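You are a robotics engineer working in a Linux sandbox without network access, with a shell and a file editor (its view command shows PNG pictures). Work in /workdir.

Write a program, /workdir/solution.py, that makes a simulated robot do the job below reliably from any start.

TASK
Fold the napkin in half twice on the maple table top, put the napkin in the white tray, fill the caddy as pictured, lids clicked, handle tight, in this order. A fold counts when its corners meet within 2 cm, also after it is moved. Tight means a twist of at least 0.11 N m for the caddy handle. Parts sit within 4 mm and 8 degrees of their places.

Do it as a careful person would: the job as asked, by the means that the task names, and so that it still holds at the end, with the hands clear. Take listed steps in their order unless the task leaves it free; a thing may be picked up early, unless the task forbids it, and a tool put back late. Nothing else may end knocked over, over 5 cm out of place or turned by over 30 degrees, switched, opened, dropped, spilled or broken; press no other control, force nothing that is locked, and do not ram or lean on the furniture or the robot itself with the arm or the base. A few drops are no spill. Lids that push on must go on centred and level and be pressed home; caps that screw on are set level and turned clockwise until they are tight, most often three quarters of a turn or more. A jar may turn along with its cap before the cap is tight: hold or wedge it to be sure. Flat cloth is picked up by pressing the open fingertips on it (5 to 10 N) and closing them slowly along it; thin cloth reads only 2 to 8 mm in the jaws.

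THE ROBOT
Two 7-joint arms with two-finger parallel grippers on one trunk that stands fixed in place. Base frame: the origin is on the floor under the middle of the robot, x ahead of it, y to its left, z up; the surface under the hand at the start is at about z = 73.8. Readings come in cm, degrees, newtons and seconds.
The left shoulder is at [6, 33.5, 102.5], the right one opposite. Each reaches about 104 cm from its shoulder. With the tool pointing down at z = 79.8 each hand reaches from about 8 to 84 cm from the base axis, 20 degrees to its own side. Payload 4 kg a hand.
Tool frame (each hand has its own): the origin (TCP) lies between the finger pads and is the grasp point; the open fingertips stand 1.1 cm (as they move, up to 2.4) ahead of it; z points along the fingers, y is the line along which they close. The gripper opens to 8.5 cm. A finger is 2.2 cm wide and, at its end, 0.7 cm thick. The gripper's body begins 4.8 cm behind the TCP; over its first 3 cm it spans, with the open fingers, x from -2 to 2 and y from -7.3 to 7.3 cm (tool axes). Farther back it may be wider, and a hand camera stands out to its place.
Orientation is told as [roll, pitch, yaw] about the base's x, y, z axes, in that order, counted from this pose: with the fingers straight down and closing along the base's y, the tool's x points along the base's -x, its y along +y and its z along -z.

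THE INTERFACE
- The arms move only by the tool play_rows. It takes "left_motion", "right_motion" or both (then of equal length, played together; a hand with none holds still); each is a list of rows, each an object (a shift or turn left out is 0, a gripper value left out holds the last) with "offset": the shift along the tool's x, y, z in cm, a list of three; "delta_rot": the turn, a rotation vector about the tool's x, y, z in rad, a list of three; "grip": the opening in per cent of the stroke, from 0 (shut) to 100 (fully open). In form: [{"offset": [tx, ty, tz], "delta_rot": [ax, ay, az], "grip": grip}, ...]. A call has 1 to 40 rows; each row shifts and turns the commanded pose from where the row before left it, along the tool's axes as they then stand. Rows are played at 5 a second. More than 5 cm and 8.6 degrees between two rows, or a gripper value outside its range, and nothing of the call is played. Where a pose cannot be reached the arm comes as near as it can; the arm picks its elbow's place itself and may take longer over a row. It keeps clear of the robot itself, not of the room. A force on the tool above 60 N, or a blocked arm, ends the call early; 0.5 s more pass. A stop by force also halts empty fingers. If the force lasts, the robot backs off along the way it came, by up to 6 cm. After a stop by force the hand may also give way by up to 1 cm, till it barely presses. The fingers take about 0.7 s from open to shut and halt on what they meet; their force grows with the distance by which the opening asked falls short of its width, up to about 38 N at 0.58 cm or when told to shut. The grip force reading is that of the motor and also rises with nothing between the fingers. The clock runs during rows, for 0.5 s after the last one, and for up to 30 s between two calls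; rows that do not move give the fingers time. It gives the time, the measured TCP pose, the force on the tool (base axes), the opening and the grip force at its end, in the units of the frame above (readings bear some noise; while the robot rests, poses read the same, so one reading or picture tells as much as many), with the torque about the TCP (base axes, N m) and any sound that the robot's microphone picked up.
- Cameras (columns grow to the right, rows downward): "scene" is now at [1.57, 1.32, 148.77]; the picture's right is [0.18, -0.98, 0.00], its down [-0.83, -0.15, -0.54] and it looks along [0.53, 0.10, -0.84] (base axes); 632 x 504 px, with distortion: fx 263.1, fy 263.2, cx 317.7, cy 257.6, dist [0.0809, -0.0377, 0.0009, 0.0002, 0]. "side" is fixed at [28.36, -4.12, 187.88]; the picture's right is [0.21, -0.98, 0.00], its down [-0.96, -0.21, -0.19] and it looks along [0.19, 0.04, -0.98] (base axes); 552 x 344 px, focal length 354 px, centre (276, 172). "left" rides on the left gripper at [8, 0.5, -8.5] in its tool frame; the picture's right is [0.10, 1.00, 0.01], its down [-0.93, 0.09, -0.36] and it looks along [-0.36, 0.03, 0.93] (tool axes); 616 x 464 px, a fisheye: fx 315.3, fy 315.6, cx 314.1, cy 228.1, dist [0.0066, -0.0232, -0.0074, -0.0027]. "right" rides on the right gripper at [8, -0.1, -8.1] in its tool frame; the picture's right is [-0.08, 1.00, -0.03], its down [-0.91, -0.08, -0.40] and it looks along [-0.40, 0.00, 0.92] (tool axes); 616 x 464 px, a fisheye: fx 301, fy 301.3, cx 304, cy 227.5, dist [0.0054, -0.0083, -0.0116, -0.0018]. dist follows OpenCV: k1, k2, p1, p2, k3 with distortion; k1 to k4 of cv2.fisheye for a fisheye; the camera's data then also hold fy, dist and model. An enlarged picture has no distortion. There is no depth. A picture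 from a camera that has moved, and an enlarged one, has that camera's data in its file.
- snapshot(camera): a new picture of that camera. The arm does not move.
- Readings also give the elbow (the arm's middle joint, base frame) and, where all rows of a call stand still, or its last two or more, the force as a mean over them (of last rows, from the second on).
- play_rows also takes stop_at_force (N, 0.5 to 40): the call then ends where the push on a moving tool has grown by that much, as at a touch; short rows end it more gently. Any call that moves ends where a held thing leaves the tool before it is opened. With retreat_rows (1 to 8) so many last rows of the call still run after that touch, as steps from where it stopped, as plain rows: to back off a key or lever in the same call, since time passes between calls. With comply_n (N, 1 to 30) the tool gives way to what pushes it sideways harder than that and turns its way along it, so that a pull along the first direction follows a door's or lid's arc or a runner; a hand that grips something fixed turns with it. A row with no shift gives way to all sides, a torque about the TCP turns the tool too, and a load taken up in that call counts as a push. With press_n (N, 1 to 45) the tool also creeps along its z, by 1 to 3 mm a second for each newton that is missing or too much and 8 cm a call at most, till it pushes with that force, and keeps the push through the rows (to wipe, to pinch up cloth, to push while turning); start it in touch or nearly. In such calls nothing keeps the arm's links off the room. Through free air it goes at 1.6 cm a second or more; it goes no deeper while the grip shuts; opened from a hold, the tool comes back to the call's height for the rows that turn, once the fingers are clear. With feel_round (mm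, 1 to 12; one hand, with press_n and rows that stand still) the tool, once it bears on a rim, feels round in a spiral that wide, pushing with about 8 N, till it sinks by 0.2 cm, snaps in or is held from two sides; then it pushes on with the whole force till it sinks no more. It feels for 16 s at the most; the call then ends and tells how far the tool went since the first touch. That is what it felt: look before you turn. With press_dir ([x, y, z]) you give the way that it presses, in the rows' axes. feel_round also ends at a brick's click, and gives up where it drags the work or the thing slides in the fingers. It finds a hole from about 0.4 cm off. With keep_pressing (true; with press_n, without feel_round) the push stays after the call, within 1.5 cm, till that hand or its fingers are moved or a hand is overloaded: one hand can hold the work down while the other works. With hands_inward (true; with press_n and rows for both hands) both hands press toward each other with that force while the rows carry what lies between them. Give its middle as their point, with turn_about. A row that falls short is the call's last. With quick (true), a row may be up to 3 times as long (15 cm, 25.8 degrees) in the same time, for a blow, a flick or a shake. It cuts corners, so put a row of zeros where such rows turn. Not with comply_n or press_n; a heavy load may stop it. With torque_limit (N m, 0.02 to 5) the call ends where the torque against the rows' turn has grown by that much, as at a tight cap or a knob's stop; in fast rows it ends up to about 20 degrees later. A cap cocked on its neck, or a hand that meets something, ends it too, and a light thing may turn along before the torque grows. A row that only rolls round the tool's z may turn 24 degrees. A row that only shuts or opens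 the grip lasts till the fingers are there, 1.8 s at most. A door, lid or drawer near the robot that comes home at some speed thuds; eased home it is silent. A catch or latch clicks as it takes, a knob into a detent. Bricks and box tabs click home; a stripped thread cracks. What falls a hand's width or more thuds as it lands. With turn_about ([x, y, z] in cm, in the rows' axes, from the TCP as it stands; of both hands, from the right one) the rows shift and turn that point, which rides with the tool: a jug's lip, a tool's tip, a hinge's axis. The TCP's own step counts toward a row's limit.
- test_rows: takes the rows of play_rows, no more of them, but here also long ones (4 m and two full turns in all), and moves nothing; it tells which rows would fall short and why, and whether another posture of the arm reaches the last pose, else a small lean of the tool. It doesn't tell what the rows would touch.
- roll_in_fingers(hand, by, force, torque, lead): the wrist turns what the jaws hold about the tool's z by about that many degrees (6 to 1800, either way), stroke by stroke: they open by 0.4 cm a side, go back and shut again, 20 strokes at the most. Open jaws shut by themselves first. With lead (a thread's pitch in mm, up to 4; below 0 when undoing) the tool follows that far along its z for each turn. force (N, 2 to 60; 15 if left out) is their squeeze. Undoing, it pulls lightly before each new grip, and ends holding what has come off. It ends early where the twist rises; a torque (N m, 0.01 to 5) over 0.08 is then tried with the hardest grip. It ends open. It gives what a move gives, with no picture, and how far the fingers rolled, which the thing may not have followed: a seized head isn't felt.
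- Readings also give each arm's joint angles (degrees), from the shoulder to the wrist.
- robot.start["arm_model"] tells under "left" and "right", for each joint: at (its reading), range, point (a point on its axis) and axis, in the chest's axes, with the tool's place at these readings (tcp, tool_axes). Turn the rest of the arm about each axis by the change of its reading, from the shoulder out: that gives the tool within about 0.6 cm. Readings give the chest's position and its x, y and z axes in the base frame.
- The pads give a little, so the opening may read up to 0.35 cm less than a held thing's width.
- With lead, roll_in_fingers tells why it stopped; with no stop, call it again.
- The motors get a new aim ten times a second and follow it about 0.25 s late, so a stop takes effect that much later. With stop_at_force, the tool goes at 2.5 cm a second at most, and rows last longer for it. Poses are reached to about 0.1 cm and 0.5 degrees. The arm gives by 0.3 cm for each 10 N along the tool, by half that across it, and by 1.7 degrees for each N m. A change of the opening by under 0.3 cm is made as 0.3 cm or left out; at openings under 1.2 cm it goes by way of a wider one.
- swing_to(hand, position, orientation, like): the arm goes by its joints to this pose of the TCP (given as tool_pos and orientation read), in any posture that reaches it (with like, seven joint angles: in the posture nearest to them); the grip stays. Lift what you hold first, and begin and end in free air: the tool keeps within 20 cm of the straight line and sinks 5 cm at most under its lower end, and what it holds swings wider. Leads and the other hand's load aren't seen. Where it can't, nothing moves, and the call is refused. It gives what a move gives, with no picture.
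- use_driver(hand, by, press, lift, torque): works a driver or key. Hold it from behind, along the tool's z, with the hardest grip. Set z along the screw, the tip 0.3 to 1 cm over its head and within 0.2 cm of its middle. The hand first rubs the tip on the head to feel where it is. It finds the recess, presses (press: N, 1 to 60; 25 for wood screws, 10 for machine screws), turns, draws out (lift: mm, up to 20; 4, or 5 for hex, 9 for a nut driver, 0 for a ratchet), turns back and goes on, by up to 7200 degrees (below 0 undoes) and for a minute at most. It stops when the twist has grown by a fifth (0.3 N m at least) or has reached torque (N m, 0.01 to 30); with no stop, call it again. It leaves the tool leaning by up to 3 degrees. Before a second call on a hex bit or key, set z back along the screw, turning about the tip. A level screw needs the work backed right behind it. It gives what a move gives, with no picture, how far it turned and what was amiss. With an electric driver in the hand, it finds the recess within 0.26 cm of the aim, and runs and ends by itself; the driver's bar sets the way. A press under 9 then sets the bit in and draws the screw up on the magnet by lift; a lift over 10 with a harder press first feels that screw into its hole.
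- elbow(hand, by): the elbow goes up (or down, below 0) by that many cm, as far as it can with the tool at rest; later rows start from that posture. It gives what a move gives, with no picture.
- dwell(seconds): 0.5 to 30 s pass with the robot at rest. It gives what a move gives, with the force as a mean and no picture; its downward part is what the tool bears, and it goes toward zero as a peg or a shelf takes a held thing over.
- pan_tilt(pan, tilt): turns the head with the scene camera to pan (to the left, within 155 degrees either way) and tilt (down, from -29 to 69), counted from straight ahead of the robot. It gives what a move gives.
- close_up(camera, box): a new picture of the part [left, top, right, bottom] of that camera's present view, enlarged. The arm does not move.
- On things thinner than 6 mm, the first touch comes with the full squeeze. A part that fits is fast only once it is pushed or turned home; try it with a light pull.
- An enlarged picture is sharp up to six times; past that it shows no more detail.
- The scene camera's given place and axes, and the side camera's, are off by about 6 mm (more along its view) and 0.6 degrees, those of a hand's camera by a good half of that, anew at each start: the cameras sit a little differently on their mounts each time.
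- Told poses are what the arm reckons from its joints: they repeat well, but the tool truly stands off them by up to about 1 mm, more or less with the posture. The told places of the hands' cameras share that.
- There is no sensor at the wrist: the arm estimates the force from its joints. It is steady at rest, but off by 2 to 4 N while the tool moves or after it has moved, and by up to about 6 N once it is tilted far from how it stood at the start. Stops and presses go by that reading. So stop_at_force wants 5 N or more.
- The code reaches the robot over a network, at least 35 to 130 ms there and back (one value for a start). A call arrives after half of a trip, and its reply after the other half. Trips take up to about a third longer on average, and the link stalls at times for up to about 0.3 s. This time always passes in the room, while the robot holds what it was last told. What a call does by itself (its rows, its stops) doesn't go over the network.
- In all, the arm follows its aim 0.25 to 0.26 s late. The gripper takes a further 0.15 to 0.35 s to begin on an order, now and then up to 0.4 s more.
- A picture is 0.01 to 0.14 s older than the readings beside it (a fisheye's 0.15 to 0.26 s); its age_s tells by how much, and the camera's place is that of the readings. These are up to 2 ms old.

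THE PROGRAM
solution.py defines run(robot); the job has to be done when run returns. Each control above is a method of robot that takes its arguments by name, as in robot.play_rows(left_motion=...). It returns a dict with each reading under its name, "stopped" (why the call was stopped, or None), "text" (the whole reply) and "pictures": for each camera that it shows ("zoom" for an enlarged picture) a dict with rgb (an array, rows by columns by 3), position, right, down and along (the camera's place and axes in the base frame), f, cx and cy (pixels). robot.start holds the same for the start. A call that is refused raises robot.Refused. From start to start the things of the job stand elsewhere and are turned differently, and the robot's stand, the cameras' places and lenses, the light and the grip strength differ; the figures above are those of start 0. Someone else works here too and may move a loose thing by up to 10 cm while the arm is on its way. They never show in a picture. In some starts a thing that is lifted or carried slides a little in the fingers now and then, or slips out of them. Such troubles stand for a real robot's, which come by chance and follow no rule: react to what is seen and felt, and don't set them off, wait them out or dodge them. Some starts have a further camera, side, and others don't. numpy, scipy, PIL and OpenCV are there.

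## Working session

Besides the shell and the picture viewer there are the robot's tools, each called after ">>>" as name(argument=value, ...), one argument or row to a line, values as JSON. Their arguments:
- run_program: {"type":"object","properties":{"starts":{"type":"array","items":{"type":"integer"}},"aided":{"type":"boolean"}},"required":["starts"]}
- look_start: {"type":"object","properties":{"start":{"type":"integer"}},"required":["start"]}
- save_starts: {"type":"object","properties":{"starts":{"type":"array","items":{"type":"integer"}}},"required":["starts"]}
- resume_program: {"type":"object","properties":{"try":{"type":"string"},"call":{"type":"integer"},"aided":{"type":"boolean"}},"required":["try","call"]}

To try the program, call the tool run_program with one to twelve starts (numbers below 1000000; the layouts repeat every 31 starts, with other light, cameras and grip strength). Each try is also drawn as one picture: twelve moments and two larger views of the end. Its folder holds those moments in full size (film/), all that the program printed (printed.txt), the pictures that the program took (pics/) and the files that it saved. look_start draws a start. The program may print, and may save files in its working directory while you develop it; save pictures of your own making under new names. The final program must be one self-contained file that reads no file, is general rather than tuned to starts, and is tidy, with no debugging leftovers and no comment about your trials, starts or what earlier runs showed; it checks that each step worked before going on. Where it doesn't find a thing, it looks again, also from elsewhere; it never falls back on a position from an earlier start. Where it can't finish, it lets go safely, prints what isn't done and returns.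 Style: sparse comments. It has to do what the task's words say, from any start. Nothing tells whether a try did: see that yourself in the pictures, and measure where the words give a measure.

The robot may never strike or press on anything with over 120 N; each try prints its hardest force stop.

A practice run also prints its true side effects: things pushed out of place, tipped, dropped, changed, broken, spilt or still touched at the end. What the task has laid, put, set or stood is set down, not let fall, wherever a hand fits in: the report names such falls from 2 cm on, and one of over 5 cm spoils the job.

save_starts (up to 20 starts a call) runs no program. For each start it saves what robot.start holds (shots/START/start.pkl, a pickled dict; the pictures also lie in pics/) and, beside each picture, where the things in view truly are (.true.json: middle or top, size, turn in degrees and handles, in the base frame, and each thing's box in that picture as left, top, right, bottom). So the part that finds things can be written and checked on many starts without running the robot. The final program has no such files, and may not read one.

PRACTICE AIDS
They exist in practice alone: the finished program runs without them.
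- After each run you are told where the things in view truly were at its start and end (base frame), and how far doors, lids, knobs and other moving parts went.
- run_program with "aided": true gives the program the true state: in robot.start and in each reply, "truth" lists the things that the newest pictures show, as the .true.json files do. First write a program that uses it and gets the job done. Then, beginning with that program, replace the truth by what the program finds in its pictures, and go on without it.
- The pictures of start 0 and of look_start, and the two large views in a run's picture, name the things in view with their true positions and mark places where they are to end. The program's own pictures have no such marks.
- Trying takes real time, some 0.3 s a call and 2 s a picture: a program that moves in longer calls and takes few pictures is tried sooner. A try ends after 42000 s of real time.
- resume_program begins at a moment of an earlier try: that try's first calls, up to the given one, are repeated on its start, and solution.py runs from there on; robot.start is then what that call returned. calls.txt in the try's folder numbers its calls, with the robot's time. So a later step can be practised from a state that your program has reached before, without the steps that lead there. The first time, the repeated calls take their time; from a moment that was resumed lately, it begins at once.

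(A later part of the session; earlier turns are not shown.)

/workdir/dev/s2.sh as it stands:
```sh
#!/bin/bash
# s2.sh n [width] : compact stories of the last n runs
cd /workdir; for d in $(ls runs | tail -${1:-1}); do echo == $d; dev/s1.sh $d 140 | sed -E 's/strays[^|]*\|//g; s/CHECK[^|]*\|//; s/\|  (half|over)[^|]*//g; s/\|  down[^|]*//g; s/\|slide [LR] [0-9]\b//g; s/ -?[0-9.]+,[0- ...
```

```bash
cd /workdir && sed -n 640,993p src/i_napkin.py
```

```text
        return (site.room_at(spots, ['napkin']) > 0.8) & ~by_rim & (site.table.local(spots)[:, 0] > 2.4)

    def tips(self):
        """Pinches across the cloth's outermost points, the thinnest being worth the most."""
        cloth, tips = self.site.cloth, []
        spots = cloth.footprint()[::5]
        free = spots[self.is_free(spots)]
        for end in free[np.unique(np.argmax(free @ way(np.arange(0, 360, 15)), axis=0))] if len(free) else []:
            xy = free[np.linalg.norm(free - end, axis=1) < 5.5].mean(0)
            area = 5 * cloth.cell ** 2 * np.sum(np.linalg.norm(spots - end, axis=1) < 6)
            if all(norm(xy - other.pinch.xy) > 1 for other in tips):
                tips.append(Hold(35 - area, Pinch(xy, heading(end - xy) + 90, 5.4, 14, False), heading(xy - end)))
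        return tips

    def hem_holds(self):
        border = self.site.cloth.border
        plainness = ndimage.minimum_filter1d(border.plainness, 3, mode='wrap')
        return [Hold(30 * plain - 5, Pinch(xy + 0.85 * way(yaw + 90), yaw, 5.6, 14, False), yaw + 90)
                for xy, yaw, plain in zip(border.xy, border.yaw, plainness) if plain > 0.55]

    def corner_hold(self, corner, edge, slant=0):
        """A pinch on one of a corner's hems, far enough from the corner to leave that uncreased."""
        border, toward, side = self.site.cloth.border, corner.yaw + 90 * edge, 2 * edge - 1
        xy = corner.xy + spun((5.95, -0.85 * side), toward) - 2.35 * way(toward + side * slant)
        plainness = border.plainness[np.linalg.norm(border.xy - xy - 0.5 * way(toward), axis=1).argmin()]
        return Hold(20 + 60 * plainness - slant, Pinch(xy, toward + side * slant, 4.7, 14, True), corner.yaw + 45, side)

    def ply_holds(self):
        """Light pinches well inside the cloth, which take its upper ply alone and so undo a fold."""
        spots = self.site.cloth.inner_spots()
        return [Hold(150 if self.folds else -100, Pinch(spots[np.argmax(spots @ way(yaw))], yaw + 45, 4.5, 7, False), yaw + 180)
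                for yaw in self.site.table.yaw + np.array([135, -135])]

    def holds(self, arm):
        """Where a hand pinches next: best at a corner next to the one that is held, else at the cloth's trailing end.

        The cloth only hangs flat if each hand has the hem that is to be its side hem.
        """
        site, holds = self.site, self.tips() + self.hem_holds() + self.ply_holds()
        holder = arm.other if arm.other in self.draper.held else None
        for corner, edge in itertools.product(site.cloth.corners, (0, 1)):
            hold = self.corner_hold(corner, edge)
            gain = 20 if hold.side == arm.side else -40
            if holder and hold.side == arm.side:
                gain += np.interp(norm(holder.tip - at(corner.xy, site.table.z)), [16, 24, 30], [0, 40, 70])
            holds.append(hold._replace(worth=hold.worth + gain))
        spots = np.array([hold.pinch.xy for hold in holds])
        flaws = sum(60 * (np.linalg.norm(spots - miss, axis=1) < 2.5) for miss in self.misses) + 400 * ~self.is_free(spots)
        if holder:
            apart = np.linalg.norm(spots - holder.tip[:2], axis=1)
            too_near = (apart < 15) | ((holder.tip[:2] - spots) @ site.table.inward < 0)
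            flaws = flaws + 2.5 * site.table.local(spots)[:, 0] + np.abs(apart - 27) + 500 * too_near
        return sorted((hold._replace(worth=hold.worth - flaw) for hold, flaw in zip(holds, flaws)), key=lambda hold: -hold.worth)

    def plan(self, left, right):
        return self.draper.plan(dict(zip(self.site.bot.arms, (left, right))), self.site.table.spot(8, self.lane()))

    def take_corner(self):
        """Pinch the napkin with a free hand; false if it offers no hold."""
        site, draper, goal = self.site, self.draper, self.site.table.spot(8, self.lane())
        holder, self.misses = next(iter(draper.held), None), []
        for harder in (0, 3, 3, 4):
            options = []
            for arm, hold in [(arm, hold) for arm in site.bot.arms if arm is not holder for hold in self.holds(arm)]:
                if all(-hold.worth < option[0] for option in options):
                    spin = wrap(site.table.yaw + 180 - hold.inward) + 90 * arm.side
                    plan = draper.plan({arm: hold.pinch._replace(force=hold.pinch.force + harder)}, goal, spin)
                    options.append((plan.cost - hold.worth, arm, plan, hold))
            cost, arm, plan, hold = min(options, key=lambda option: option[0], default=[np.inf] * 4)
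            if cost > 250:
                break
            log('take', round(cost), plan.pinches[arm][2:], 'proper' * (hold.side == arm.side))  # DEV
            if holder and not self.misses:
                draper.carry(dict(xy=draper.station.xy + 2.5 * unit(plan.pinches[arm].xy - draper.station.xy)))
            try:
                draper.pinch(plan, hold.inward + 90 * arm.side)
                self.merits[arm] = 50 * (hold.side == arm.side)
                return True
            except Missed:
                self.misses.append(plan.pinches[arm].xy)
                self.glance() if holder else self.look()
        return False

    def take_hem(self):
        """Pinch two neighbouring corners at once, where they lie free. A slanting pinch lets a hand lean out farther."""
        corners, options = self.site.cloth.near_corners(), []
        for slants in itertools.product((0, 15, 30), repeat=2) if corners else ():
            pinches = [self.corner_hold(*place).pinch._replace(force=15 + 2 * self.hems_taken)
                       for place in zip(corners, (1, 0), slants)]
            if self.is_free(np.array([pinch.xy for pinch in pinches])).all():
                options += [(plan.cost + 2 * sum(slants), plan) for plan in (self.plan(*pinches), self.plan(*pinches[::-1]))]
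        _, plan = min(options, key=lambda option: option[0], default=(0, None))
        if plan and plan.cost < 140:
            with contextlib.suppress(Missed):
                self.draper.pinch(plan)
        return bool(self.draper.held)

    def draw_in(self, side, depth, height):
        """Pull the napkin along the lane until all of it, or a corner for the free hand, is on the table."""
        table, held = self.site.table, self.draper.held
        for _ in range(7):
            self.glance()
            tail = table.local(self.site.cloth.spots)[:, 0].min()
            if tail > 0.8 or len(held) == 1 and self.holds(next(iter(held)).other)[0].worth > 80:
                break
            depth += (2 if len(held) == 2 else 3.5) - tail
            depth, height = min(depth, 31), height + max(0, depth - 31) / 0.7
            self.draper.carry(dict(xy=table.spot(depth, side), height=height), speed=1.5)

    def trail(self, first, last):
        """Let the napkin hang from one hand and draw it over the table's edge along the lane."""
        table, lane = self.site.table, self.lane()
        channel = table.spot(0, lane + first)[0] - STAND_FRONT
        self.draper.hang(lane + first, 44, -np.clip(channel - 2, 4, 8))
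        self.draper.carry(dict(height=34), dict(xy=table.spot(4, lane + first), height=24),
                          dict(xy=table.spot(14, lane + (first + last) / 2), height=14),
                          dict(xy=table.spot(30, lane + last), height=9, pitch=-10))
        self.draw_in(lane + last, 30, 9)

    def drape(self, widest, depth):
        """Let the napkin hang taut between both hands and lay it out along the lane, unless it is bunched up."""
        draper, lane = self.draper, self.lane()
        draper.hang(lane - 14 + np.clip(draper.station.span, 20, 28) / 2, 33, 8)
        draper.stretch(widest)
        if draper.station.span < 21:
            draper.let_go([min(draper.held, key=self.merits.get)])
            return
        if draper.station.span < WHOLE_HEM:
            draper.carry(dict(xy=self.site.table.spot(3, lane), height=41, span=draper.station.span - 0.3))
            draper.shake()
        excess = max(0, draper.station.span - NAPKIN)
        depth, height = depth - 0.3 * excess, 4.5 + 0.8 * excess
        draper.carry(dict(xy=self.site.table.spot(-5, lane)))
        draper.drag_in(lane, depth, height)
        self.draw_in(lane, depth, height)

    def shift_aside(self):
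        """Lay the napkin out lengthwise, off the parts that it hides or crowds."""
        site, table, lane = self.site, self.site.table, self.lane()
        avoid = np.vstack([self.hidden] + [site.parts[name].xy for name in self.strays(self.claims)] * 100)

        def covers(sides):
            start, end = table.spot(4, lane + sides[0]), table.spot(33, lane + sides[1])
            return np.sum(np.abs((avoid - start) @ perp(unit(end - start))) < 9)

        if self.take_corner():
            self.trail(*min(itertools.product((0, -9, 9), (11, 0, -10)), key=covers))
            self.draper.lay_down()

    def open_hem(self):
        """The near corners of the draped napkin; none if an edge is turned over, which shortens the hem."""
        cloth = self.site.cloth
        pair = cloth.near_corners() if len(self.draper.held) == 2 and cloth.area > 0.6 * NAPKIN ** 2 else ()
        return pair if pair and norm(pair[0].xy - pair[1].xy) > WHOLE_HEM else ()

    def free_one_hand(self):
        """Keep the better hold, or the one that leaves the other hand a good one."""
        draper = self.draper
        weaker = min(draper.held, key=lambda arm: self.holds(arm.other)[0].worth + self.merits[arm])
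        if draper.station.span > NAPKIN:
            draper.carry(dict(span=NAPKIN + 2, height=draper.station.height - 0.4 * (draper.station.span - NAPKIN)))
        draper.let_go([weaker])

    def hand_over(self):
        """Pass the napkin from hand to hand while it lies doubled; once it lies singly, that would only twist it."""
        draper = self.draper
        for _ in range(6):
            if len(draper.held) == 2:
                self.free_one_hand()
            if not self.take_corner():
                break
            self.folds = 0
            if len(draper.held) == 2:
                with contextlib.suppress(Slipped):
                    self.drape(41, 25)
            if len(draper.held) == 1:
                self.trail(*next(iter(draper.held)).side * np.array([-4, 7]))
            if not draper.held or self.site.cloth.area > 0.56 * NAPKIN ** 2 and 0 < draper.station.span < 34:
                break
            self.merits = {arm: merit - 20 for arm, merit in self.merits.items()}

    def free_length(self):
        """How much cloth lies between the hands and the near hem; None unless both hold it squarely by their corners.

        A side hem that runs over the caddy cannot be judged.
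        """
        site, station = self.site, self.draper.station
        lengths = np.array([(station.xy - corner.xy) @ site.table.inward for corner, arm in zip(self.open_hem(), site.bot.arms)
                            if site.room_at(np.linspace(corner.xy, arm.tip[:2], 20), ['napkin', 'tray']).min() > 0] or [FREE_LENGTH])
        log('lengths', lengths, 'span %.1f' % station.span, 'side', np.array([(c.xy - station.xy) @ site.table.leftward for c in self.open_hem()]))  # DEV
        return lengths.mean() if station.span > WHOLE_HEM and np.abs(lengths - FREE_LENGTH).max() < 0.8 else None

    def place_for(self, kind, draper, surcharge=lambda place: 0):
        """Where along the table's edge a hand best takes overhanging corners; only the left one can tow to the tray."""
        table, lane, bot = self.site.table, self.lane(), self.site.bot
        choices = itertools.product(bot.arms, range(6, 29, 2)) if kind is Turner else itertools.product([bot.left], range(-16, 29, 2))
        places = [kind(draper, arm, table.spot(-kind.OVERHANG, lane + arm.side * side), table.yaw + arm.side * kind.SKEW)
                  for arm, side in choices]
        costs = [place.cost() + surcharge(place) + 0.3 * abs(table.local(place.corner)[1] - lane) for place in places]
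        log('place', kind.__name__, places[np.argmin(costs)].arm.name, round(table.local(places[np.argmin(costs)].corner)[1]), round(min(costs)))  # DEV
        return places[np.argmin(costs)]

    def packet(self):
        """The folded napkin, if its corners meet. Plies that do not meet make it too large or break its checks."""
        packet = self.site.cloth.packet(self.site.table.yaw)
        excess = np.array([packet.length - NAPKIN / max(1, self.folds), packet.depth - NAPKIN / 2])
        if self.folds == 2 and self.site.in_tray(self.site.cloth.spots.mean(0), -4.):
            is_neat = np.abs(excess).max() < 3 and packet.area > 0.2 * NAPKIN ** 2
        else:
            droop = 1.5 * (self.site.table.local(packet.hem)[:, 0].max() < -1)
            is_neat = (np.all(excess > (-1.2, -1.2 - droop)) and excess.max() < 1.7 and excess.sum() < 1.2 + 0.8 * self.folds
                       and packet.flatness > 0.4 and packet.area > 0.92 * packet.length * packet.depth)
        return packet if self.folds and is_neat else None

    def fold_once(self, length):
        """Draw half of the napkin in and carry its hem back, so that both hems hang over the table's edge alike."""
        draper, table = self.draper, self.site.table
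        self.place = self.place_for(Turner, draper)
        side = table.local(self.place.corner + NAPKIN / 2 * self.place.frame[0])[1]
        draper.hang(side, 33)
        draper.drag_in(side, length - 4.6)
        self.glance()
        corners(self.site, 'half')  # DEV
        depths, sides = table.local(self.site.cloth.spots).T
        sides = np.clip(sides[np.abs(depths - 3) < 2] - side, -17, 17)
        side += np.clip((sides.min(initial=0) + sides.max(initial=0)) / 2, -1, 1)
        draper.carry(*(dict(xy=table.spot(inward, side), height=height, pitch=-10) for inward, height in BACK_ARCH), speed=1.5)
        corners(self.site, 'down')  # DEV
        draper.drop_hem()
        self.folds = 1
        corners(self.site, 'opened')  # DEV
        self.slide_strip(np.array([table.spot(-5.2, side + end * NAPKIN / 2) for end in (1, -1)]))

    def slide_strip(self, hem):
        """Bring the once folded napkin to where one end overhangs, pressing nearer to the end that has farther to go."""
        table, side = self.site.table, self.place.arm.side
        corner, far = hem[::side]
        yaw = heading(hem[0] - hem[1]) - 90
        spin = wrap(table.yaw + side * Turner.SKEW - yaw)
        amiss = np.array([0, NAPKIN * way(Turner.SKEW)[1]]) - Turner.OVERHANG - table.local(hem[::side])[:, 0]
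        offset = (far - corner) * (1 + abs(amiss[1]) / np.abs(amiss).sum()) / 3 + 9 * way(yaw)
        along = (self.place.corner - corner) @ table.leftward
        goal = corner + spun((amiss[0] + 0.15 * np.sign(amiss[0]), along * (abs(along) > 1.5)), table.yaw) + spun(offset, spin)
        self.draper.slide(corner + offset, yaw + 90, [(goal, spin)])

    def fold_again(self, strip):
        """A deep strip has one short ply, which must overhang too; a shallow one has a hem that hangs out of sight."""
        self.place = self.place or self.place_for(Turner, self.draper)
        table, arm = self.site.table, self.place.arm
        hem = strip.hem + np.interp(strip.depth - NAPKIN / 2, [-3, 0, 0.5, 1.1], [-3, 0, 0, 0.5]) * way(strip.yaw)
        askew = wrap(strip.yaw - table.yaw) - arm.side * Turner.SKEW
        inward, along = table.local(hem[::arm.side][0]) - table.local(self.place.corner)
        if -0.45 < inward < 0.35 and abs(along) < 2.5 and abs(askew) < 3:
            self.place, (corner, target) = None, strip.hem[::arm.side]
            Turner(self.draper, arm, corner, strip.yaw).turn_over(target)
            self.folds, self.corners_toward = 2, strip.yaw - 135 * arm.side
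        else:
            self.slide_strip(hem)

    def into_tray(self, square):
        """Slide the napkin's corners over the table's edge, turned so that they lie on the left, and tow it from there."""
        site, table = self.site, self.site.table
        middle = square.hem.mean(0) + 8.2 * way(square.yaw)
        toward = self.corners_toward + wrap(square.yaw + 45 - self.corners_toward, 90)
        spin = wrap(table.yaw + Tower.SKEW + 135 - toward)
        place = self.place_for(Tower, self.draper)
        here = Tower(self.draper, place.arm, square.hem[0], square.yaw)
        if site.in_tray(middle, -4.):
            self.draper.slide(middle, square.yaw, [(site.tray.xy, wrap(site.tray.yaw - square.yaw, 90))])
        elif site.in_tray(middle, 4.):
            self.folds = 0
        elif abs(spin) < 10 and abs((here.corner - place.corner) @ table.inward) < 0.5 and here.cost() < place.cost() + 25:
            here.tow()
        else:
            halfway = [(table.spot(10, self.lane()), spin / 2)] * int(abs(spin) > 45)
            goal = place.corner + (square.length / 2, 8.2) @ place.frame
            self.draper.slide(middle, square.yaw, [*halfway, (goal, spin)])
            self.corners_toward = toward + spin

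    def look(self):
        site = self.site
        if self.folds:
            site.park()
            site.look_at_tray()
            with contextlib.suppress(Trouble):
                site.look_at_cloth(site.table.spot(12, self.lane()), 32)
                site.look_at_cloth(site.cloth.spots.mean(0), 17)
        else:
            site.survey()
        if site.cloth.area < SMALLEST_HEAP:
            site.explore()
        self.hidden = self.hidden[site.cloth.read(site.cloth.mask, self.hidden) > 0.5]
        snapshot(self.site); p = self.site.cloth.packet(self.site.table.yaw)  # DEV
        log('packet', self.site.table.local(p.hem).round(1).tolist(), np.round(p[2:], 2)) if self.folds else 0  # DEV
        corner_zoom(site) if self.folds == 2 else 0  # DEV

    def glance(self):
        self.site.look_at_cloth(self.site.table.spot(17, self.lane()))
        snapshot(self.site)  # DEV

    def start_over(self):
        if not self.clear_lane():
            self.shift_aside()
        elif not self.folds and self.hems_taken < 3 and self.take_hem():
            self.hems_taken += 1
            self.drape(NAPKIN, 29.8)
            if not self.open_hem():
                self.hems_taken += 1
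            elif length := self.free_length():
                self.fold_once(length)
        else:
            self.hems_taken = 0
            self.hand_over()
        self.put_down()

    def is_hanging(self):
        station = self.draper.station
        return bool(self.draper.held) and (station.height > 20 or self.site.table.local(station.xy)[0] < 15)

    def put_down(self):
        """Lay down what is still held; where it hangs, draw it onto the table first."""
        draper = self.draper
        for attempt in range(3):
            with contextlib.suppress(Trouble):
                if self.is_hanging() and (attempt or draper.stuck or len(draper.held) == 2):
                    draper.unwind(self.lane())
                if self.is_hanging():
                    self.trail(0, 0)
        draper.stuck = None
        if draper.held:
            draper.lay_down()

    def is_done(self):
        return bool(self.folds == 2 and self.packet()) and self.site.in_tray(self.site.cloth.spots, 0.).mean() > 0.97

    def fold_away(self):
        """Take the napkin on step by step, each time from how it is seen to lie."""
        stages = []
        for _ in range(60):
            stages.append(self.folds)
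            packet = self.packet() if stages[-10:] != [self.folds] * 10 else None
            try:
                if packet:
                    (self.fold_again if self.folds == 1 else self.into_tray)(packet)
                else:
                    self.start_over()
            except Trouble as trouble:
                print(f'{trouble}; looking again')
                self.put_down()
            self.look()
            if self.is_done():
                return
            if SPY.over(): break  # DEV
        raise Trouble('the napkin does not lie folded in the tray')
```

```bash
cd /workdir && cat src/g_caddy.py src/j_main.py
```

```text
WELL_FLOOR, STUD_REST, LID_SEAT = 0.8, 3., 6.2
THREAD_PITCH, FREE_TURNS = 0.1, 5.2


class Assembly:
    """Builds the caddy: the handle, then the shakers, then their lids."""

    def __init__(self, picker):
        self.picker, self.site, self.bot, self.arm = picker, picker.site, picker.bot, picker.arm
        self.home = self.site.caddy

    def relocate_caddy(self, view):
        site = self.site
        top = site.level(CADDY_HEIGHT)
        caddy = (find_caddy(view, site.caddy.xy, 12, top, within(site.caddy.xy, 2))
                 or find_caddy(view, site.caddy.xy, 22, top, site.table.in_view))
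        if not caddy:
            raise Trouble('the caddy is not in view')
        moved = norm(caddy.xy - site.caddy.xy) + abs(wrap(caddy.yaw - site.caddy.yaw)) / 12
        site.caddy = caddy
        return moved

    def bring(self, goal, skip):
        """Carry the held part over its goal in the caddy, look at both and give the pose that seats it."""
        picker = self.picker
        for _ in range(3):
            stances = picker.placings(goal(), skip=skip)
            best = int(np.argmin([stance.cost for stance in stances]))
            aside = stances[best]._replace(pos=stances[best].pos - 3 * at(unit(stances[best].axes[:2, 0]), 0))
            view = picker.hover(aside, height=7.5)
            if picker.has_slid(view):
                raise Trouble(f'the {title(picker.name)} slid in the fingers')
            if self.relocate_caddy(view) < 1.5:
                return view, lambda mark: picker.placings(mark, [ALL_ROUND[best]], skip)[0]
        raise Trouble('the caddy keeps moving')

    def feel_in(self, stance):
        self.arm.play([{}] * 5, press_n=8, feel_round=3, press_dir=(self.arm.axes.T @ -UP).tolist())
        self.arm.move(at(self.arm.pos, stance.pos[2] - 0.4), speed=0.3, stop_at_force=6)
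        return self.arm.pos[2] - stance.pos[2]

    def mount_handle(self):
        site, picker = self.site, self.picker
        picker.take(HANDLE, lambda part: picker.grips(HANDLE, part, [0])[0])

        def goal():
            return at(site.caddy.xy, site.level(STUD_REST + HANDLE_LENGTH))

        stance = self.bring(goal, ['caddy'])[1](goal())
        if picker.lower(stance, 2.2) > 0.25 and self.feel_in(stance) > 0.25:
            raise Trouble('the handle did not go on the stud')
        picker.name = None
        site.fitted[HANDLE] = CADDY_HEIGHT + HANDLE_LENGTH

    def roll(self, angle, step=23., sink=0., **options):
        count = int(np.ceil(abs(angle) / step)) or 1
        row = {'delta_rot': [0, 0, np.radians(angle) / count], 'offset': [0, 0, sink / count]}
        return self.arm.play([row] * count, **options)

    def wound(self):
        """How far the wrist has rolled clockwise from its middle."""
        return self.arm.side * self.arm.joints[6]

    def regrip_knob(self, wound=-160.):
        """Open, roll the wrist back, and shut again round the knob where the picture shows the caddy."""
        arm, site = self.arm, self.site
        arm.grip(4.4)
        self.roll(wound - self.wound())
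        self.relocate_caddy(self.bot.look(arm.name))
        arm.move(at(site.caddy.xy, site.level(11.2)), tool(yaw_and_lean(arm.axes)[0]))
        arm.grip(0)
        if arm.gap < 2.2:
            self.picker.let_go(4.6)
            raise Trouble('the fingers missed the knob')

    def twist_of(self, angle, step):
        self.roll(angle, step, press_n=6)
        return self.arm.reading('ft_torque')[2]

    def tighten(self):
        """Turn under a light press, which keeps the caddy from turning along; true once the twist is there."""
        twists = [0.]
        while len(twists) < 15 and self.wound() < 105:
            twists.append(self.twist_of(24, 8))
            if twists[-1] > 0.15 and twists[-1] + twists[-2] > 0.36:
                twist = np.mean([self.twist_of(3, 1.5) for _ in range(10)])
                log('twists', np.array(twists), round(twist, 2))  # DEV
                if twist > 0.18:
                    return True
        return False

    def spin_on(self):
        """Run the handle down its thread in long strokes, as long as the caddy does not turn along."""
        left = 360 * FREE_TURNS
        for _ in range(9):
            before = self.site.caddy.yaw
            self.regrip_knob()
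            if left < 20 or abs(wrap(self.site.caddy.yaw - before)) > 15:
                break
            angle = min(left, 155 - self.wound())
            self.arm.play([{'offset': [0, 0, 0.1]}])
            self.roll(angle, sink=THREAD_PITCH * angle / 360)
            left -= angle

    def return_to_knob(self):
        site, picker = self.site, self.picker
        for _ in range(3):
            view = picker.hover(picker.grips(HANDLE, site.caddy._replace(foot=STUD_REST), [0])[0], 4.6)
            if self.relocate_caddy(view) < 0.5:
                break
        if not site.sight(view, HANDLE, site.caddy.xy, 1., STUD_REST - 0.3):
            del site.fitted[HANDLE]
            raise Trouble('the handle is off the stud')
        self.regrip_knob()

    def screw_handle(self):
        if HANDLE in self.site.fitted:
            self.return_to_knob()
        else:
            self.mount_handle()
            self.home = self.site.caddy
            self.spin_on()
        for _ in range(10):
            if self.tighten():
                return self.set_caddy_back()
            self.regrip_knob()
        self.picker.let_go(4.6)
        raise Trouble('the handle does not get tight')

    def set_caddy_back(self):
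        """Where the caddy has turned along, lift it by its handle and set it down as it stood."""
        arm, site, home = self.arm, self.site, self.home
        self.regrip_knob(60.)
        if abs(wrap(site.caddy.yaw - home.yaw)) > 10 or norm(site.caddy.xy - home.xy) > 2:
            pos, R = at(home.xy, arm.pos[2]), turn(UP, home.yaw - site.caddy.yaw) @ arm.axes
            arm.shift(0.5 * UP, speed=0.3)
            arm.move(pos + 0.5 * UP, R, speed=0.6)
            arm.move(pos - 0.3 * UP, R, speed=0.2, stop_at_force=6)
            site.caddy = home
        self.picker.let_go(4.6)

    def seat_shaker(self, colour):
        site, picker, name = self.site, self.picker, ('shaker', colour)
        picker.take(name, picker.chooser(name, Sighting(site.well(colour), 0., foot=WELL_FLOOR)))

        def goal():
            return at(site.well(colour), site.level(WELL_FLOOR + SHAKER_HEIGHT))

        stance = self.bring(goal, [])[1](goal())
        self.arm.move(at(stance.pos, self.arm.pos[2]), stance.axes)
        if picker.lower(stance, 3.) > 0.4 and self.feel_in(stance) > 0.4:
            raise Trouble(f'the {title(name)} did not go into its well')
        picker.check_hold()
        site.fitted[name] = WELL_FLOOR + SHAKER_HEIGHT
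        picker.let_go()

    def set_lid(self, colour):
        site, picker, name, shaker = self.site, self.picker, ('lid', colour), ('shaker', colour)
        picker.take(name, picker.chooser(name, Sighting(site.well(colour), 0., foot=LID_SEAT), [shaker]))
        top = site.level(LID_SEAT + LID_HEIGHT)
        view, seat = self.bring(lambda: at(site.well(colour), top), [shaker])
        seen = site.sight(view, shaker, site.well(colour), 0.6, WELL_FLOOR)
        log('shaker off well', seen and seen.xy - site.well(colour)) if not seen or norm(seen.xy - site.well(colour)) > 0.2 else 0  # DEV
        stance = seat(at(seen.xy if seen else site.well(colour), top))
        self.arm.move(at(stance.pos, self.arm.pos[2]), stance.axes)
        if picker.lower(stance, 2.2, 8) > 0.3 and self.feel_in(stance) > 0.3:
            raise Trouble(f'the {title(name)} does not sit on its shaker')
        picker.check_hold()
        site.fitted[name] = LID_SEAT + LID_HEIGHT
        picker.let_go(rise=2.6)

    def press_lid(self, colour):
        """Press on the lid with the shut fingertips, harder each time, until it clicks."""
        site, arm = self.site, self.arm
        arm.grip(0)
        R = arm.axes
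        pos = at(site.well(colour), site.level(LID_SEAT + LID_HEIGHT)) - tip_reach(0) * R[:, 2]
        pos += R[:, 0] * np.clip(15 * R[2, 0], -1, 1)
        arm.move(pos + 0.4 * UP, R, speed=1.)
        heard = self.bot.clicks
        for force in (22, 34, 45):
            arm.play([{}] * 4, press_n=force, press_dir=(R.T @ -UP).tolist())
            log('press', force, arm.force, arm.gap, arm.pos - pos, self.bot.clicks) if force > 40 else 0  # DEV
            if self.bot.clicks > heard:
                break
        arm.move(pos + 6 * UP, R, speed=2.)
        return self.bot.clicks > heard

    def close_shaker(self, colour):
        heard = self.bot.clicks
        self.set_lid(colour)
        if self.bot.clicks == heard and not self.press_lid(colour):
            raise Trouble(f'the {colour} lid did not click')

    def build(self):
        self.picker.persist(self.screw_handle, tries=8)
        for step in (self.seat_shaker, self.close_shaker):
            for colour in sorted(WELLS, key=lambda colour: -norm(self.site.well(colour) - self.arm.shoulder[:2])):
                self.picker.persist(step, colour)


def give_up(site):
    """Bring down whatever the hands still hold, and let go of it."""
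    for arm in site.bot.arms:
        with contextlib.suppress(Trouble):
            if arm.gap > 0.08 and arm.reading('gripper_force') > 10:
                arm.move(at(arm.pos, min(arm.pos[2], site.level(2.5))), speed=0.5, stop_at_force=6)
                arm.grip(arm.gap + 1.5)
                arm.move(arm.within_reach(arm.pos + 8 * UP, arm.axes), speed=2)


def run(robot):
    site = Site(Bot(robot))
    to_do = ['fold the napkin twice and put it in the tray', 'fill the caddy']
    try:
        site.explore()
        site.feel_table()
        site.calibrate()
        picker = Picker(site)
        Folder(picker).fold_away()
        del to_do[0]
        Assembly(picker).build()
        print('The napkin lies folded in the tray and the caddy is filled.')
    except Exception as trouble:
        print(f'Stopped: {trouble}. Not done: {"; ".join(to_do)}.')
        give_up(site)
    with contextlib.suppress(Trouble):
        site.park()
```

```bash
cd /workdir && tail -45 runs/141_start18/printed.txt | cut -c1-220
```

```text
(no output)
```

```bash
cd /workdir && ls runs/141_start18 | head -20; cat dev/l.sh dev/s3.sh; cat dev/devlib.py | head -120
```

```text
calls.txt
film
film.png
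log.txt
pics
printed.txt
solution.py
state_0.pkl
state_1.pkl
state_10.pkl
state_11.pkl
state_12.pkl
state_2.pkl
state_3.pkl
state_4.pkl
state_5.pkl
state_6.pkl
state_7.pkl
state_8.pkl
state_9.pkl
#!/bin/bash
# l.sh run from to : log lines without pictures
cd /workdir; d=${1:-$(ls runs | tail -1)}; [ "$d" = . ] && d=$(ls runs | tail -1)
awk -v a=${2:-0} -v b=${3:-99999} '/^  #/{n=substr($1,2)+0} n>=a&&n<=b' runs/$d/log.txt | grep -v -E "snapshot|close_up" | sed -E 's/play_rows //; s/ r[0-9.]+ / /; s/, /,/g; s/^ +//' | cut -c1-${4:-230}
#!/bin/bash
# s3.sh n [width] : very compact stories
cd /workdir; dev/s2.sh $1 9999 | sed -E 's/\| beneath[^|]*//g; s/\| opened[^|]*/|fold1/g; s/\| taken [^|]* g ([0-9.]+) ([0-9.]+) c([0-9]+)/|take \1 \2 c\3/g; s/\|packet [^ ]+ /|pk /g; s/\|lane[^|]*//; s/\|pull[^|]*\|N[^|]*\|arc[^|]*/|fold2/g; s/\|lengths ([0-9.]+ [0-9.]+)[^|]*/|len \1/g; s/place T([a-z])[a-z]+ /T\1 /g; s/P [0-9]+ ([LR]),[-0-9.]+,[0-9.]+,([0-9.]+)(,R,[^|]*)?/\1\2/g; s/\|track ([0-9]+ [0-9]+)[^|]*/|tow \1/g; s/N([0-9]+) 0\.(5|4)[0-9]* near ([0-9.]+) ([0-9.]+) ([0-9.]+) [0-9.]+ spread [0-9.]+/N\1 \3,\4,\5/g; s/near [0-9. ]+spread/spr/g; s/\|N([0-9]+) 0\./ \1:./g; s/\|twists[^|]* ([-0-9.]+)/|tw \1/g' | cut -c1-${2:-1800}


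# ---- dev helpers ----
import time, pickle, os, re
_LOG = open('log.txt', 'w', buffering=1)
np.set_printoptions(precision=2, suppress=True, linewidth=200)
def log(*a): _LOG.write(' '.join(map(str,a))+'\n')
def print(*a): log('PRINT',SPY.n,*a)
class Spy:
    def __init__(s, robot):
        s._r = robot; s.Refused = robot.Refused; s.n = 0; s.t0 = time.time(); s.truth = {}
        s.resumed = None
        s.start = robot.start
        if 'arm_model' not in robot.start or robot.start.get('time_s', 1) > 0:
            k = int(re.search(r'start(\d+)', os.getcwd()).group(1))
            s.start = pickle.load(open(f'/workdir/dev/starts/{k}.pkl', 'rb')); s.resumed = robot.start
        else:
            k = int(re.search(r'start(\d+)', os.getcwd()).group(1))
            pickle.dump(dict(robot.start), open(f'/workdir/dev/starts/{k}.pkl', 'wb'))
        s.k = k; s.begin = s.now = robot.start.get('time_s', 0)
        for t in (s.start.get('truth') or []) + (robot.start.get('truth') or []): s.truth[t['name']] = t
    def over(s): return s.now > s.begin + P.get('cap', 600)
    def __getattr__(s, name):
        def f(**kw):
            t = time.time(); s.n += 1
            try: o = getattr(s._r, name)(**kw)
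            except s.Refused as e:
                log(f'  #{s.n} {name} REFUSED {e}'); raise
            if s.resumed is not None and not s.begin: s.begin = o.get('time_s', 0)
            s.now = o.get('time_s', s.now)
            for th in o.get('truth') or []: s.truth[th['name']] = th
            hs = [h for h in ('left', 'right') if h + '_motion' in kw or kw.get('hand') == h]
            ex = ' '.join(f"{h[0].upper()} {o[h+'_tool_pos']} {o[h+'_orientation']} F{o[h+'_force']} g{o[h+'_finger_gap']} j{[round(x) for x in o[h+'_joint angles']]}" for h in hs if h + '_tool_pos' in o)
            opt = {k: v for k, v in kw.items() if 'motion' not in k and k not in ('hand', 'position', 'orientation', 'like')}
            log(f"  #{s.n} {name} {opt or ''} r{time.time()-t:.1f} t{o.get('time_s','')} {ex} {(o.get('stopped') or '')[:150]}")
            return o
        return f
def dev_bot(robot):
    global SPY
    SPY = Spy(robot); bot = Bot(SPY)
    if SPY.resumed is not None:
        bot.state.update(SPY.resumed)
        if 'left_tool_pos' not in SPY.resumed: bot.wait(0.5)
        bot.look('scene')
    return bot
def nap(tag=''):
    n = SPY.truth.get('napkin')
    if n: log('NAP', tag, n['own_corners'], 'open', n['lies_open'], 'top', n['top_z'], {k: v for k, v in n.items() if k not in ('own_corners', 'lies_open', 'top_z', 'box', 'name', 'corners')})
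    return n and np.array(n['own_corners'])

FS=[]
_fi=Folder.__init__
def _finit(s,p): _fi(s,p); FS[:]=[s]
Folder.__init__=_finit
def checkpoint(site,tag):
    """state for resume_program"""
    b=site.bot; plain=lambda s:s and tuple(s)
    d=dict(errors=b.errors,whites=b.whites,wood=b.wood,table=dict(site.table.__dict__),caddy=plain(site.caddy),tray=plain(site.tray),parts={n:tuple(p) for n,p in site.parts.items()},
           fitted=site.fitted,ahead=site.ahead,arm=site.arm.name,heap=site.heap,n=SPY.n,F=[(f.folds,f.place and (f.place.arm.name,f.place.corner,f.place.yaw+90*f.place.arm.side),f.corners_toward) for f in FS])
    pickle.dump(d,open(f'state_{tag}.pkl','wb'))
def restore(site,path):
    d=pickle.load(open(path,'rb')); b=site.bot
    b.errors,b.whites,b.wood=d['errors'],d['whites'],d['wood']; site.table=Table.__new__(Table); site.table.__dict__.update(d['table'])
    site.caddy,site.tray=Sighting(*d['caddy']),Sighting(*d['tray']); site.parts={n:Sighting(*p) for n,p in d['parts'].items()}
    site.fitted,site.ahead,site.arm,site.heap=d['fitted'],d['ahead'],getattr(b,d['arm']),d['heap']; SPY.n+=d['n']
def check(site):
    T=SPY.truth
    nm=lambda n:'caddy handle' if n[1]=='wooden' else n[1]+(' sprinkle shaker' if n[0].endswith('shaker') else ' shaker lid')
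    if T: log('CHECK z %.2f'%(site.table.z-T['maple table top']['top'][2]),len(site.parts),np.array([norm(p.xy-T[nm(n)]['centre'][:2]) for n,p in site.parts.items() if nm(n) in T]))
def guarded(f):
    def run(robot):
        try: f(dev_bot(robot))
        except Exception:
            import traceback; log(traceback.format_exc())
    return run
SHOTS=[0]
def snapshot(site):
    """table-aligned top view with mask outline and corners"""
    tb,c=site.table,site.cloth; k=0.14
    S,Tt=np.meshgrid(np.arange(42,-4,-k),np.arange(80,20,-k),indexing='ij')
    xy=tb.corner+S[...,None]*tb.inward+Tt[...,None]*tb.leftward
    im=c.view.sample(np.dstack([xy,np.full(S.shape,tb.z+.2)])).copy()
    m=c.read(c.mask,xy)>0.5; im[m&~ndimage.binary_erosion(m)]=(0,255,0)
    px=lambda p:tuple(int(v) for v in ((np.array([42,80])-tb.local(p))/k)[::-1])
    for q in c.corners: cv2.circle(im,px(q.xy),7,(255,0,0),1)
    n=SPY.truth.get('napkin')
    if n:
        cs=np.array(n['own_corners'])
        for i,p in enumerate(cs): cv2.putText(im,str(i),px(p),0,0.45,(255,255,0),1)
        D=np.linalg.norm(cs[:,None]-cs,axis=2)
        log('NAP',SHOTS[0],'call',SPY.n,n['lies_open'],*((' '.join('%.1f,%.1f,%.1f'%(*tb.local(p),p[2]-tb.z) for p in cs),'near',np.sort(D,1)[:,1].round(1),'spread %.1f'%D.max()) if np.sort(D,1)[:,1].max()<6 else ()))
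    cv2.imwrite(f'pics/9{SHOTS[0]:02d}.png',im[:,:,::-1]); checkpoint(site,SHOTS[0]); dump(site,SHOTS[0]); SHOTS[0]+=1
def dump(site,tag):
    d=dict(site.cloth.view.__dict__); d['rgb']=cv2.imencode('.jpg',d['rgb'],[cv2.IMWRITE_JPEG_QUALITY,98,cv2.IMWRITE_JPEG_SAMPLING_FACTOR,cv2.IMWRITE_JPEG_SAMPLING_FACTOR_444])[1]
    pickle.dump((d,SPY.truth.get('napkin')),open(f'view_{tag}.pkl','wb'))
def resumed(bot,run,tag):
    site=Site(bot); restore(site,f'/workdir/runs/{run}/state_{tag}.pkl'); site.survey(); SHOTS[0]=10*(tag//10+1)
    F=Folder(Picker(site))
    for f in pickle.load(open(f'/workdir/runs/{run}/state_{tag}.pkl','rb')).get('F',[]):
        F.folds,F.corners_toward=f[0],f[2]; F.place=f[1] and Turner(F.draper,getattr(bot,f[1][0]),*f[1][1:])
    return site,F
def hanging(site,tag='HANG',arms=None):
    if not SPY.truth: return
    b=site.bot; tb=site.table; m=np.mean([a.tip for a in arms or b.arms],0); keep(b.zoom('scene',m-7*UP,16))
    log(tag,' '.join('%.1f,%.1f,%.1f'%(*(tb.local(p)-tb.local(m)),p[2]-m[2]) for p in np.array(SPY.truth['napkin']['own_corners'])))

import json
P={}
def params(**d):
    q=json.load(open('/workdir/dev/queue.json')); P.update(d)
    if q: P.update(q[0]); log('PARAMS',q[0]); json.dump(q[1:],open('/workdir/dev/queue.json','w'))
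KEPT=[0]
def keep(view,flip=False):
    cv2.imwrite(f'pics/k{KEPT[0]:02d}.png',view.rgb[::-1,::-1,::-1] if flip else view.rgb[:,:,::-1]); KEPT[0]+=1
def lag(site):
    if not P.get('lag'): return
    b=site.bot; b.wait(0.5); c=np.array(SPY.truth['napkin']['own_corners']); log(' lag',np.linalg.norm(c-b.right.tip,axis=1).round(1),b.left.gap,b.right.gap)
def lag2(site,tag=''):
    b=site.bot; b.wait(0.5); c=site.table.local(np.array(SPY.truth['napkin']['own_corners']))
    log(' ',tag,'len %.1f lag %.1f %.1f across %.1f %.1f s %.1f %.1f mid %.1f'%(c[0,1]-c[1,1],c[3,1]-c[0,1],c[1,1]-c[2,1],c[3,0]-c[0,0],c[2,0]-c[1,0],c[0,0],c[1,0],c[:,1].mean()-site.table.local(b.right.tip)[1]),b.left.gap,b.right.gap)
```

```bash
cd /workdir && grep -n -i -E "click|press " runs/141_start18/log.txt | tail -20 | cut -c1-260; tail -130 runs/141_start18/calls.txt | grep -n -i click | cut -c1-250; tail -3 runs/141_start18/calls.txt | cut -c1-300; grep -n "clicks" src/*.py
```

```text
501 971.8 s play_rows
502 972.0 s snapshot
503 972.1 s close_up
src/b_robot.py:151:        self.clicks = 0
src/b_robot.py:159:        self.clicks += bool(re.search(r'heard.*(snap|click)', reply.get('text') or ''))
src/g_caddy.py:175:        """Press on the lid with the shut fingertips, harder each time, until it clicks."""
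src/g_caddy.py:182:        heard = self.bot.clicks
src/g_caddy.py:185:            log('press', force, arm.force, arm.gap, arm.pos - pos, self.bot.clicks) if force > 40 else 0  # DEV
src/g_caddy.py:186:            if self.bot.clicks > heard:
src/g_caddy.py:189:        return self.bot.clicks > heard
src/g_caddy.py:192:        heard = self.bot.clicks
src/g_caddy.py:194:        if self.bot.clicks == heard and not self.press_lid(colour):
```

```bash
cd /workdir && tail -125 runs/141_start18/log.txt | grep -E "press_n|stop_at|PRINT|shaker" | sed -E 's/play_rows //; s/ r[0-9.]+ / /; s/, /,/g; s/ j\[[^]]*\]//; s/.press_dir.: \[[^]]*\]//' | cut -c1-230
```

```text
  #384 {'stop_at_force': 8} t768.6 R [77.43,-38.24,78.27] [-0.4,4.8,179.9] F[1.0,-0.4,0.2] g5.19 
  #390 {'stop_at_force': 10} t780.6 R [75.5,-14.43,81.91] [-0.7,5.1,-139.9] F[0.1,0.3,-1.6] g3.55 
  #391 {'stop_at_force': 6} t783.9 R [75.56,-14.47,78.99] [-0.3,4.8,-139.9] F[0.6,1.5,0.5] g3.55 stopped in row 12 (right hand): the force on the tool changed by as much as was asked; the commanded pose now lies on the row's line,
  #397 {'stop_at_force': 8} t794.8 R [84.07,-34.77,78.51] [0.1,15.1,179.9] F[-0.1,0.2,-1.1] g5.23 
  #403 {'stop_at_force': 10} t804.9 R [75.68,-21.32,82.35] [-0.3,14.6,-90.1] F[0.8,1.3,-2.6] g3.55 
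  #404 {'stop_at_force': 6} t808.2 R [75.7,-21.37,79.27] [-0.2,15.1,-90.1] F[1.1,0.4,-1.2] g3.55 stopped in row 12 (right hand): the force on the tool changed by as much as was asked; the commanded pose now lies on the row's line,
  #410 {'stop_at_force': 8} t817.9 R [55.32,-32.62,78.42] [0.1,-0.1,-169.9] F[-0.2,0.9,-0.3] g5.19 
  #416 {'stop_at_force': 10} t826.1 R [68.65,-14.62,82.18] [-0.1,0.2,140.1] F[0.5,0.8,-0.3] g3.55 
  #417 {'stop_at_force': 6} t829.5 R [68.73,-14.6,79.22] [0.2,-0.3,140.1] F[0.0,1.5,-0.4] g3.55 stopped in row 12 (right hand): the force on the tool changed by as much as was asked; the commanded pose now lies on the row's line,a
  #423 {'stop_at_force': 8} t839.1 R [69.69,-34.93,78.36] [-0.2,0.3,-179.7] F[0.1,1.5,0.0] g5.23 
  #429 {'stop_at_force': 10} t847.7 R [68.94,-21.33,82.24] [-0.1,0.4,-139.5] F[-0.2,2.0,-1.5] g3.59 
  #430 {'stop_at_force': 6} t851.0 R [68.99,-21.36,79.18] [-0.1,0.4,-139.5] F[-0.4,1.4,0.2] g3.59 stopped in row 12 (right hand): the force on the tool changed by as much as was asked; the commanded pose now lies on the row's line
  #436 {'stop_at_force': 8} t859.4 R [62.56,-31.47,75.57] [-0.1,4.9,-170.2] F[1.1,0.8,1.1] g5.23 
  #442 {'stop_at_force': 10} t869.0 R [75.4,-14.48,84.0] [0.7,5.2,-139.5] F[0.1,1.8,-0.5] g3.86 
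  #443 {'stop_at_force': 8} t871.7 R [75.49,-14.58,81.83] [0.3,5.7,-140.0] F[0.0,0.8,5.1] g3.86 
  #448 {'press_n': 22,} t878.5 R [76.27,-13.84,83.14] [0.6,5.9,-139.9] F[-4.3,0.7,18.8] g0.0 
  #453 {'stop_at_force': 8} t887.0 R [61.54,-23.57,75.53] [0.1,5.0,180.0] F[-0.7,1.6,-0.1] g5.19 
  #459 {'stop_at_force': 10} t897.2 R [75.58,-20.96,83.79] [-0.2,5.0,130.2] F[0.1,1.5,-0.2] g3.86 
  #460 {'stop_at_force': 8} t899.7 R [75.61,-20.95,81.79] [0.3,5.2,130.3] F[0.5,0.6,5.9] g3.86 
  #465 {'press_n': 22,} t907.6 R [76.44,-21.76,83.11] [-0.2,5.4,130.3] F[-2.2,-0.3,18.6] g0.0 
  #466 {'press_n': 34,} t909.0 R [76.53,-21.73,82.98] [-0.6,5.4,130.4] F[-4.4,-1.9,32.1] g0.0 
  #471 {'stop_at_force': 8} t918.9 R [73.69,-29.68,75.56] [-0.2,-0.1,-129.8] F[1.0,0.7,0.5] g5.19 
  #477 {'stop_at_force': 10} t929.8 R [68.86,-14.75,84.0] [-0.2,-0.2,140.4] F[0.9,1.4,0.8] g3.86 
  #478 {'stop_at_force': 8} t932.4 R [68.94,-14.68,81.79] [-0.4,-0.1,139.9] F[-2.1,1.5,7.1] g3.86 
  #483 {'press_n': 22,} t939.5 R [68.98,-14.5,82.92] [-0.7,0.0,139.9] F[-5.0,-0.1,19.3] g0.0 
  #488 {'stop_at_force': 8} t948.5 R [50.17,-25.72,75.46] [0.0,0.1,-160.0] F[-0.5,1.7,0.1] g5.19 
  #494 {'stop_at_force': 10} t957.7 R [69.12,-21.17,83.94] [-0.1,0.2,-130.1] F[1.5,0.9,-0.2] g3.86 
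  #495 {'stop_at_force': 8} t960.4 R [69.15,-21.26,81.74] [0.0,0.2,-130.1] F[-1.3,0.8,5.6] g3.86 
  #500 {'press_n': 22,} t966.8 R [69.04,-21.29,82.91] [0.2,0.3,-130.1] F[-4.6,-1.0,19.1] g0.0 
```

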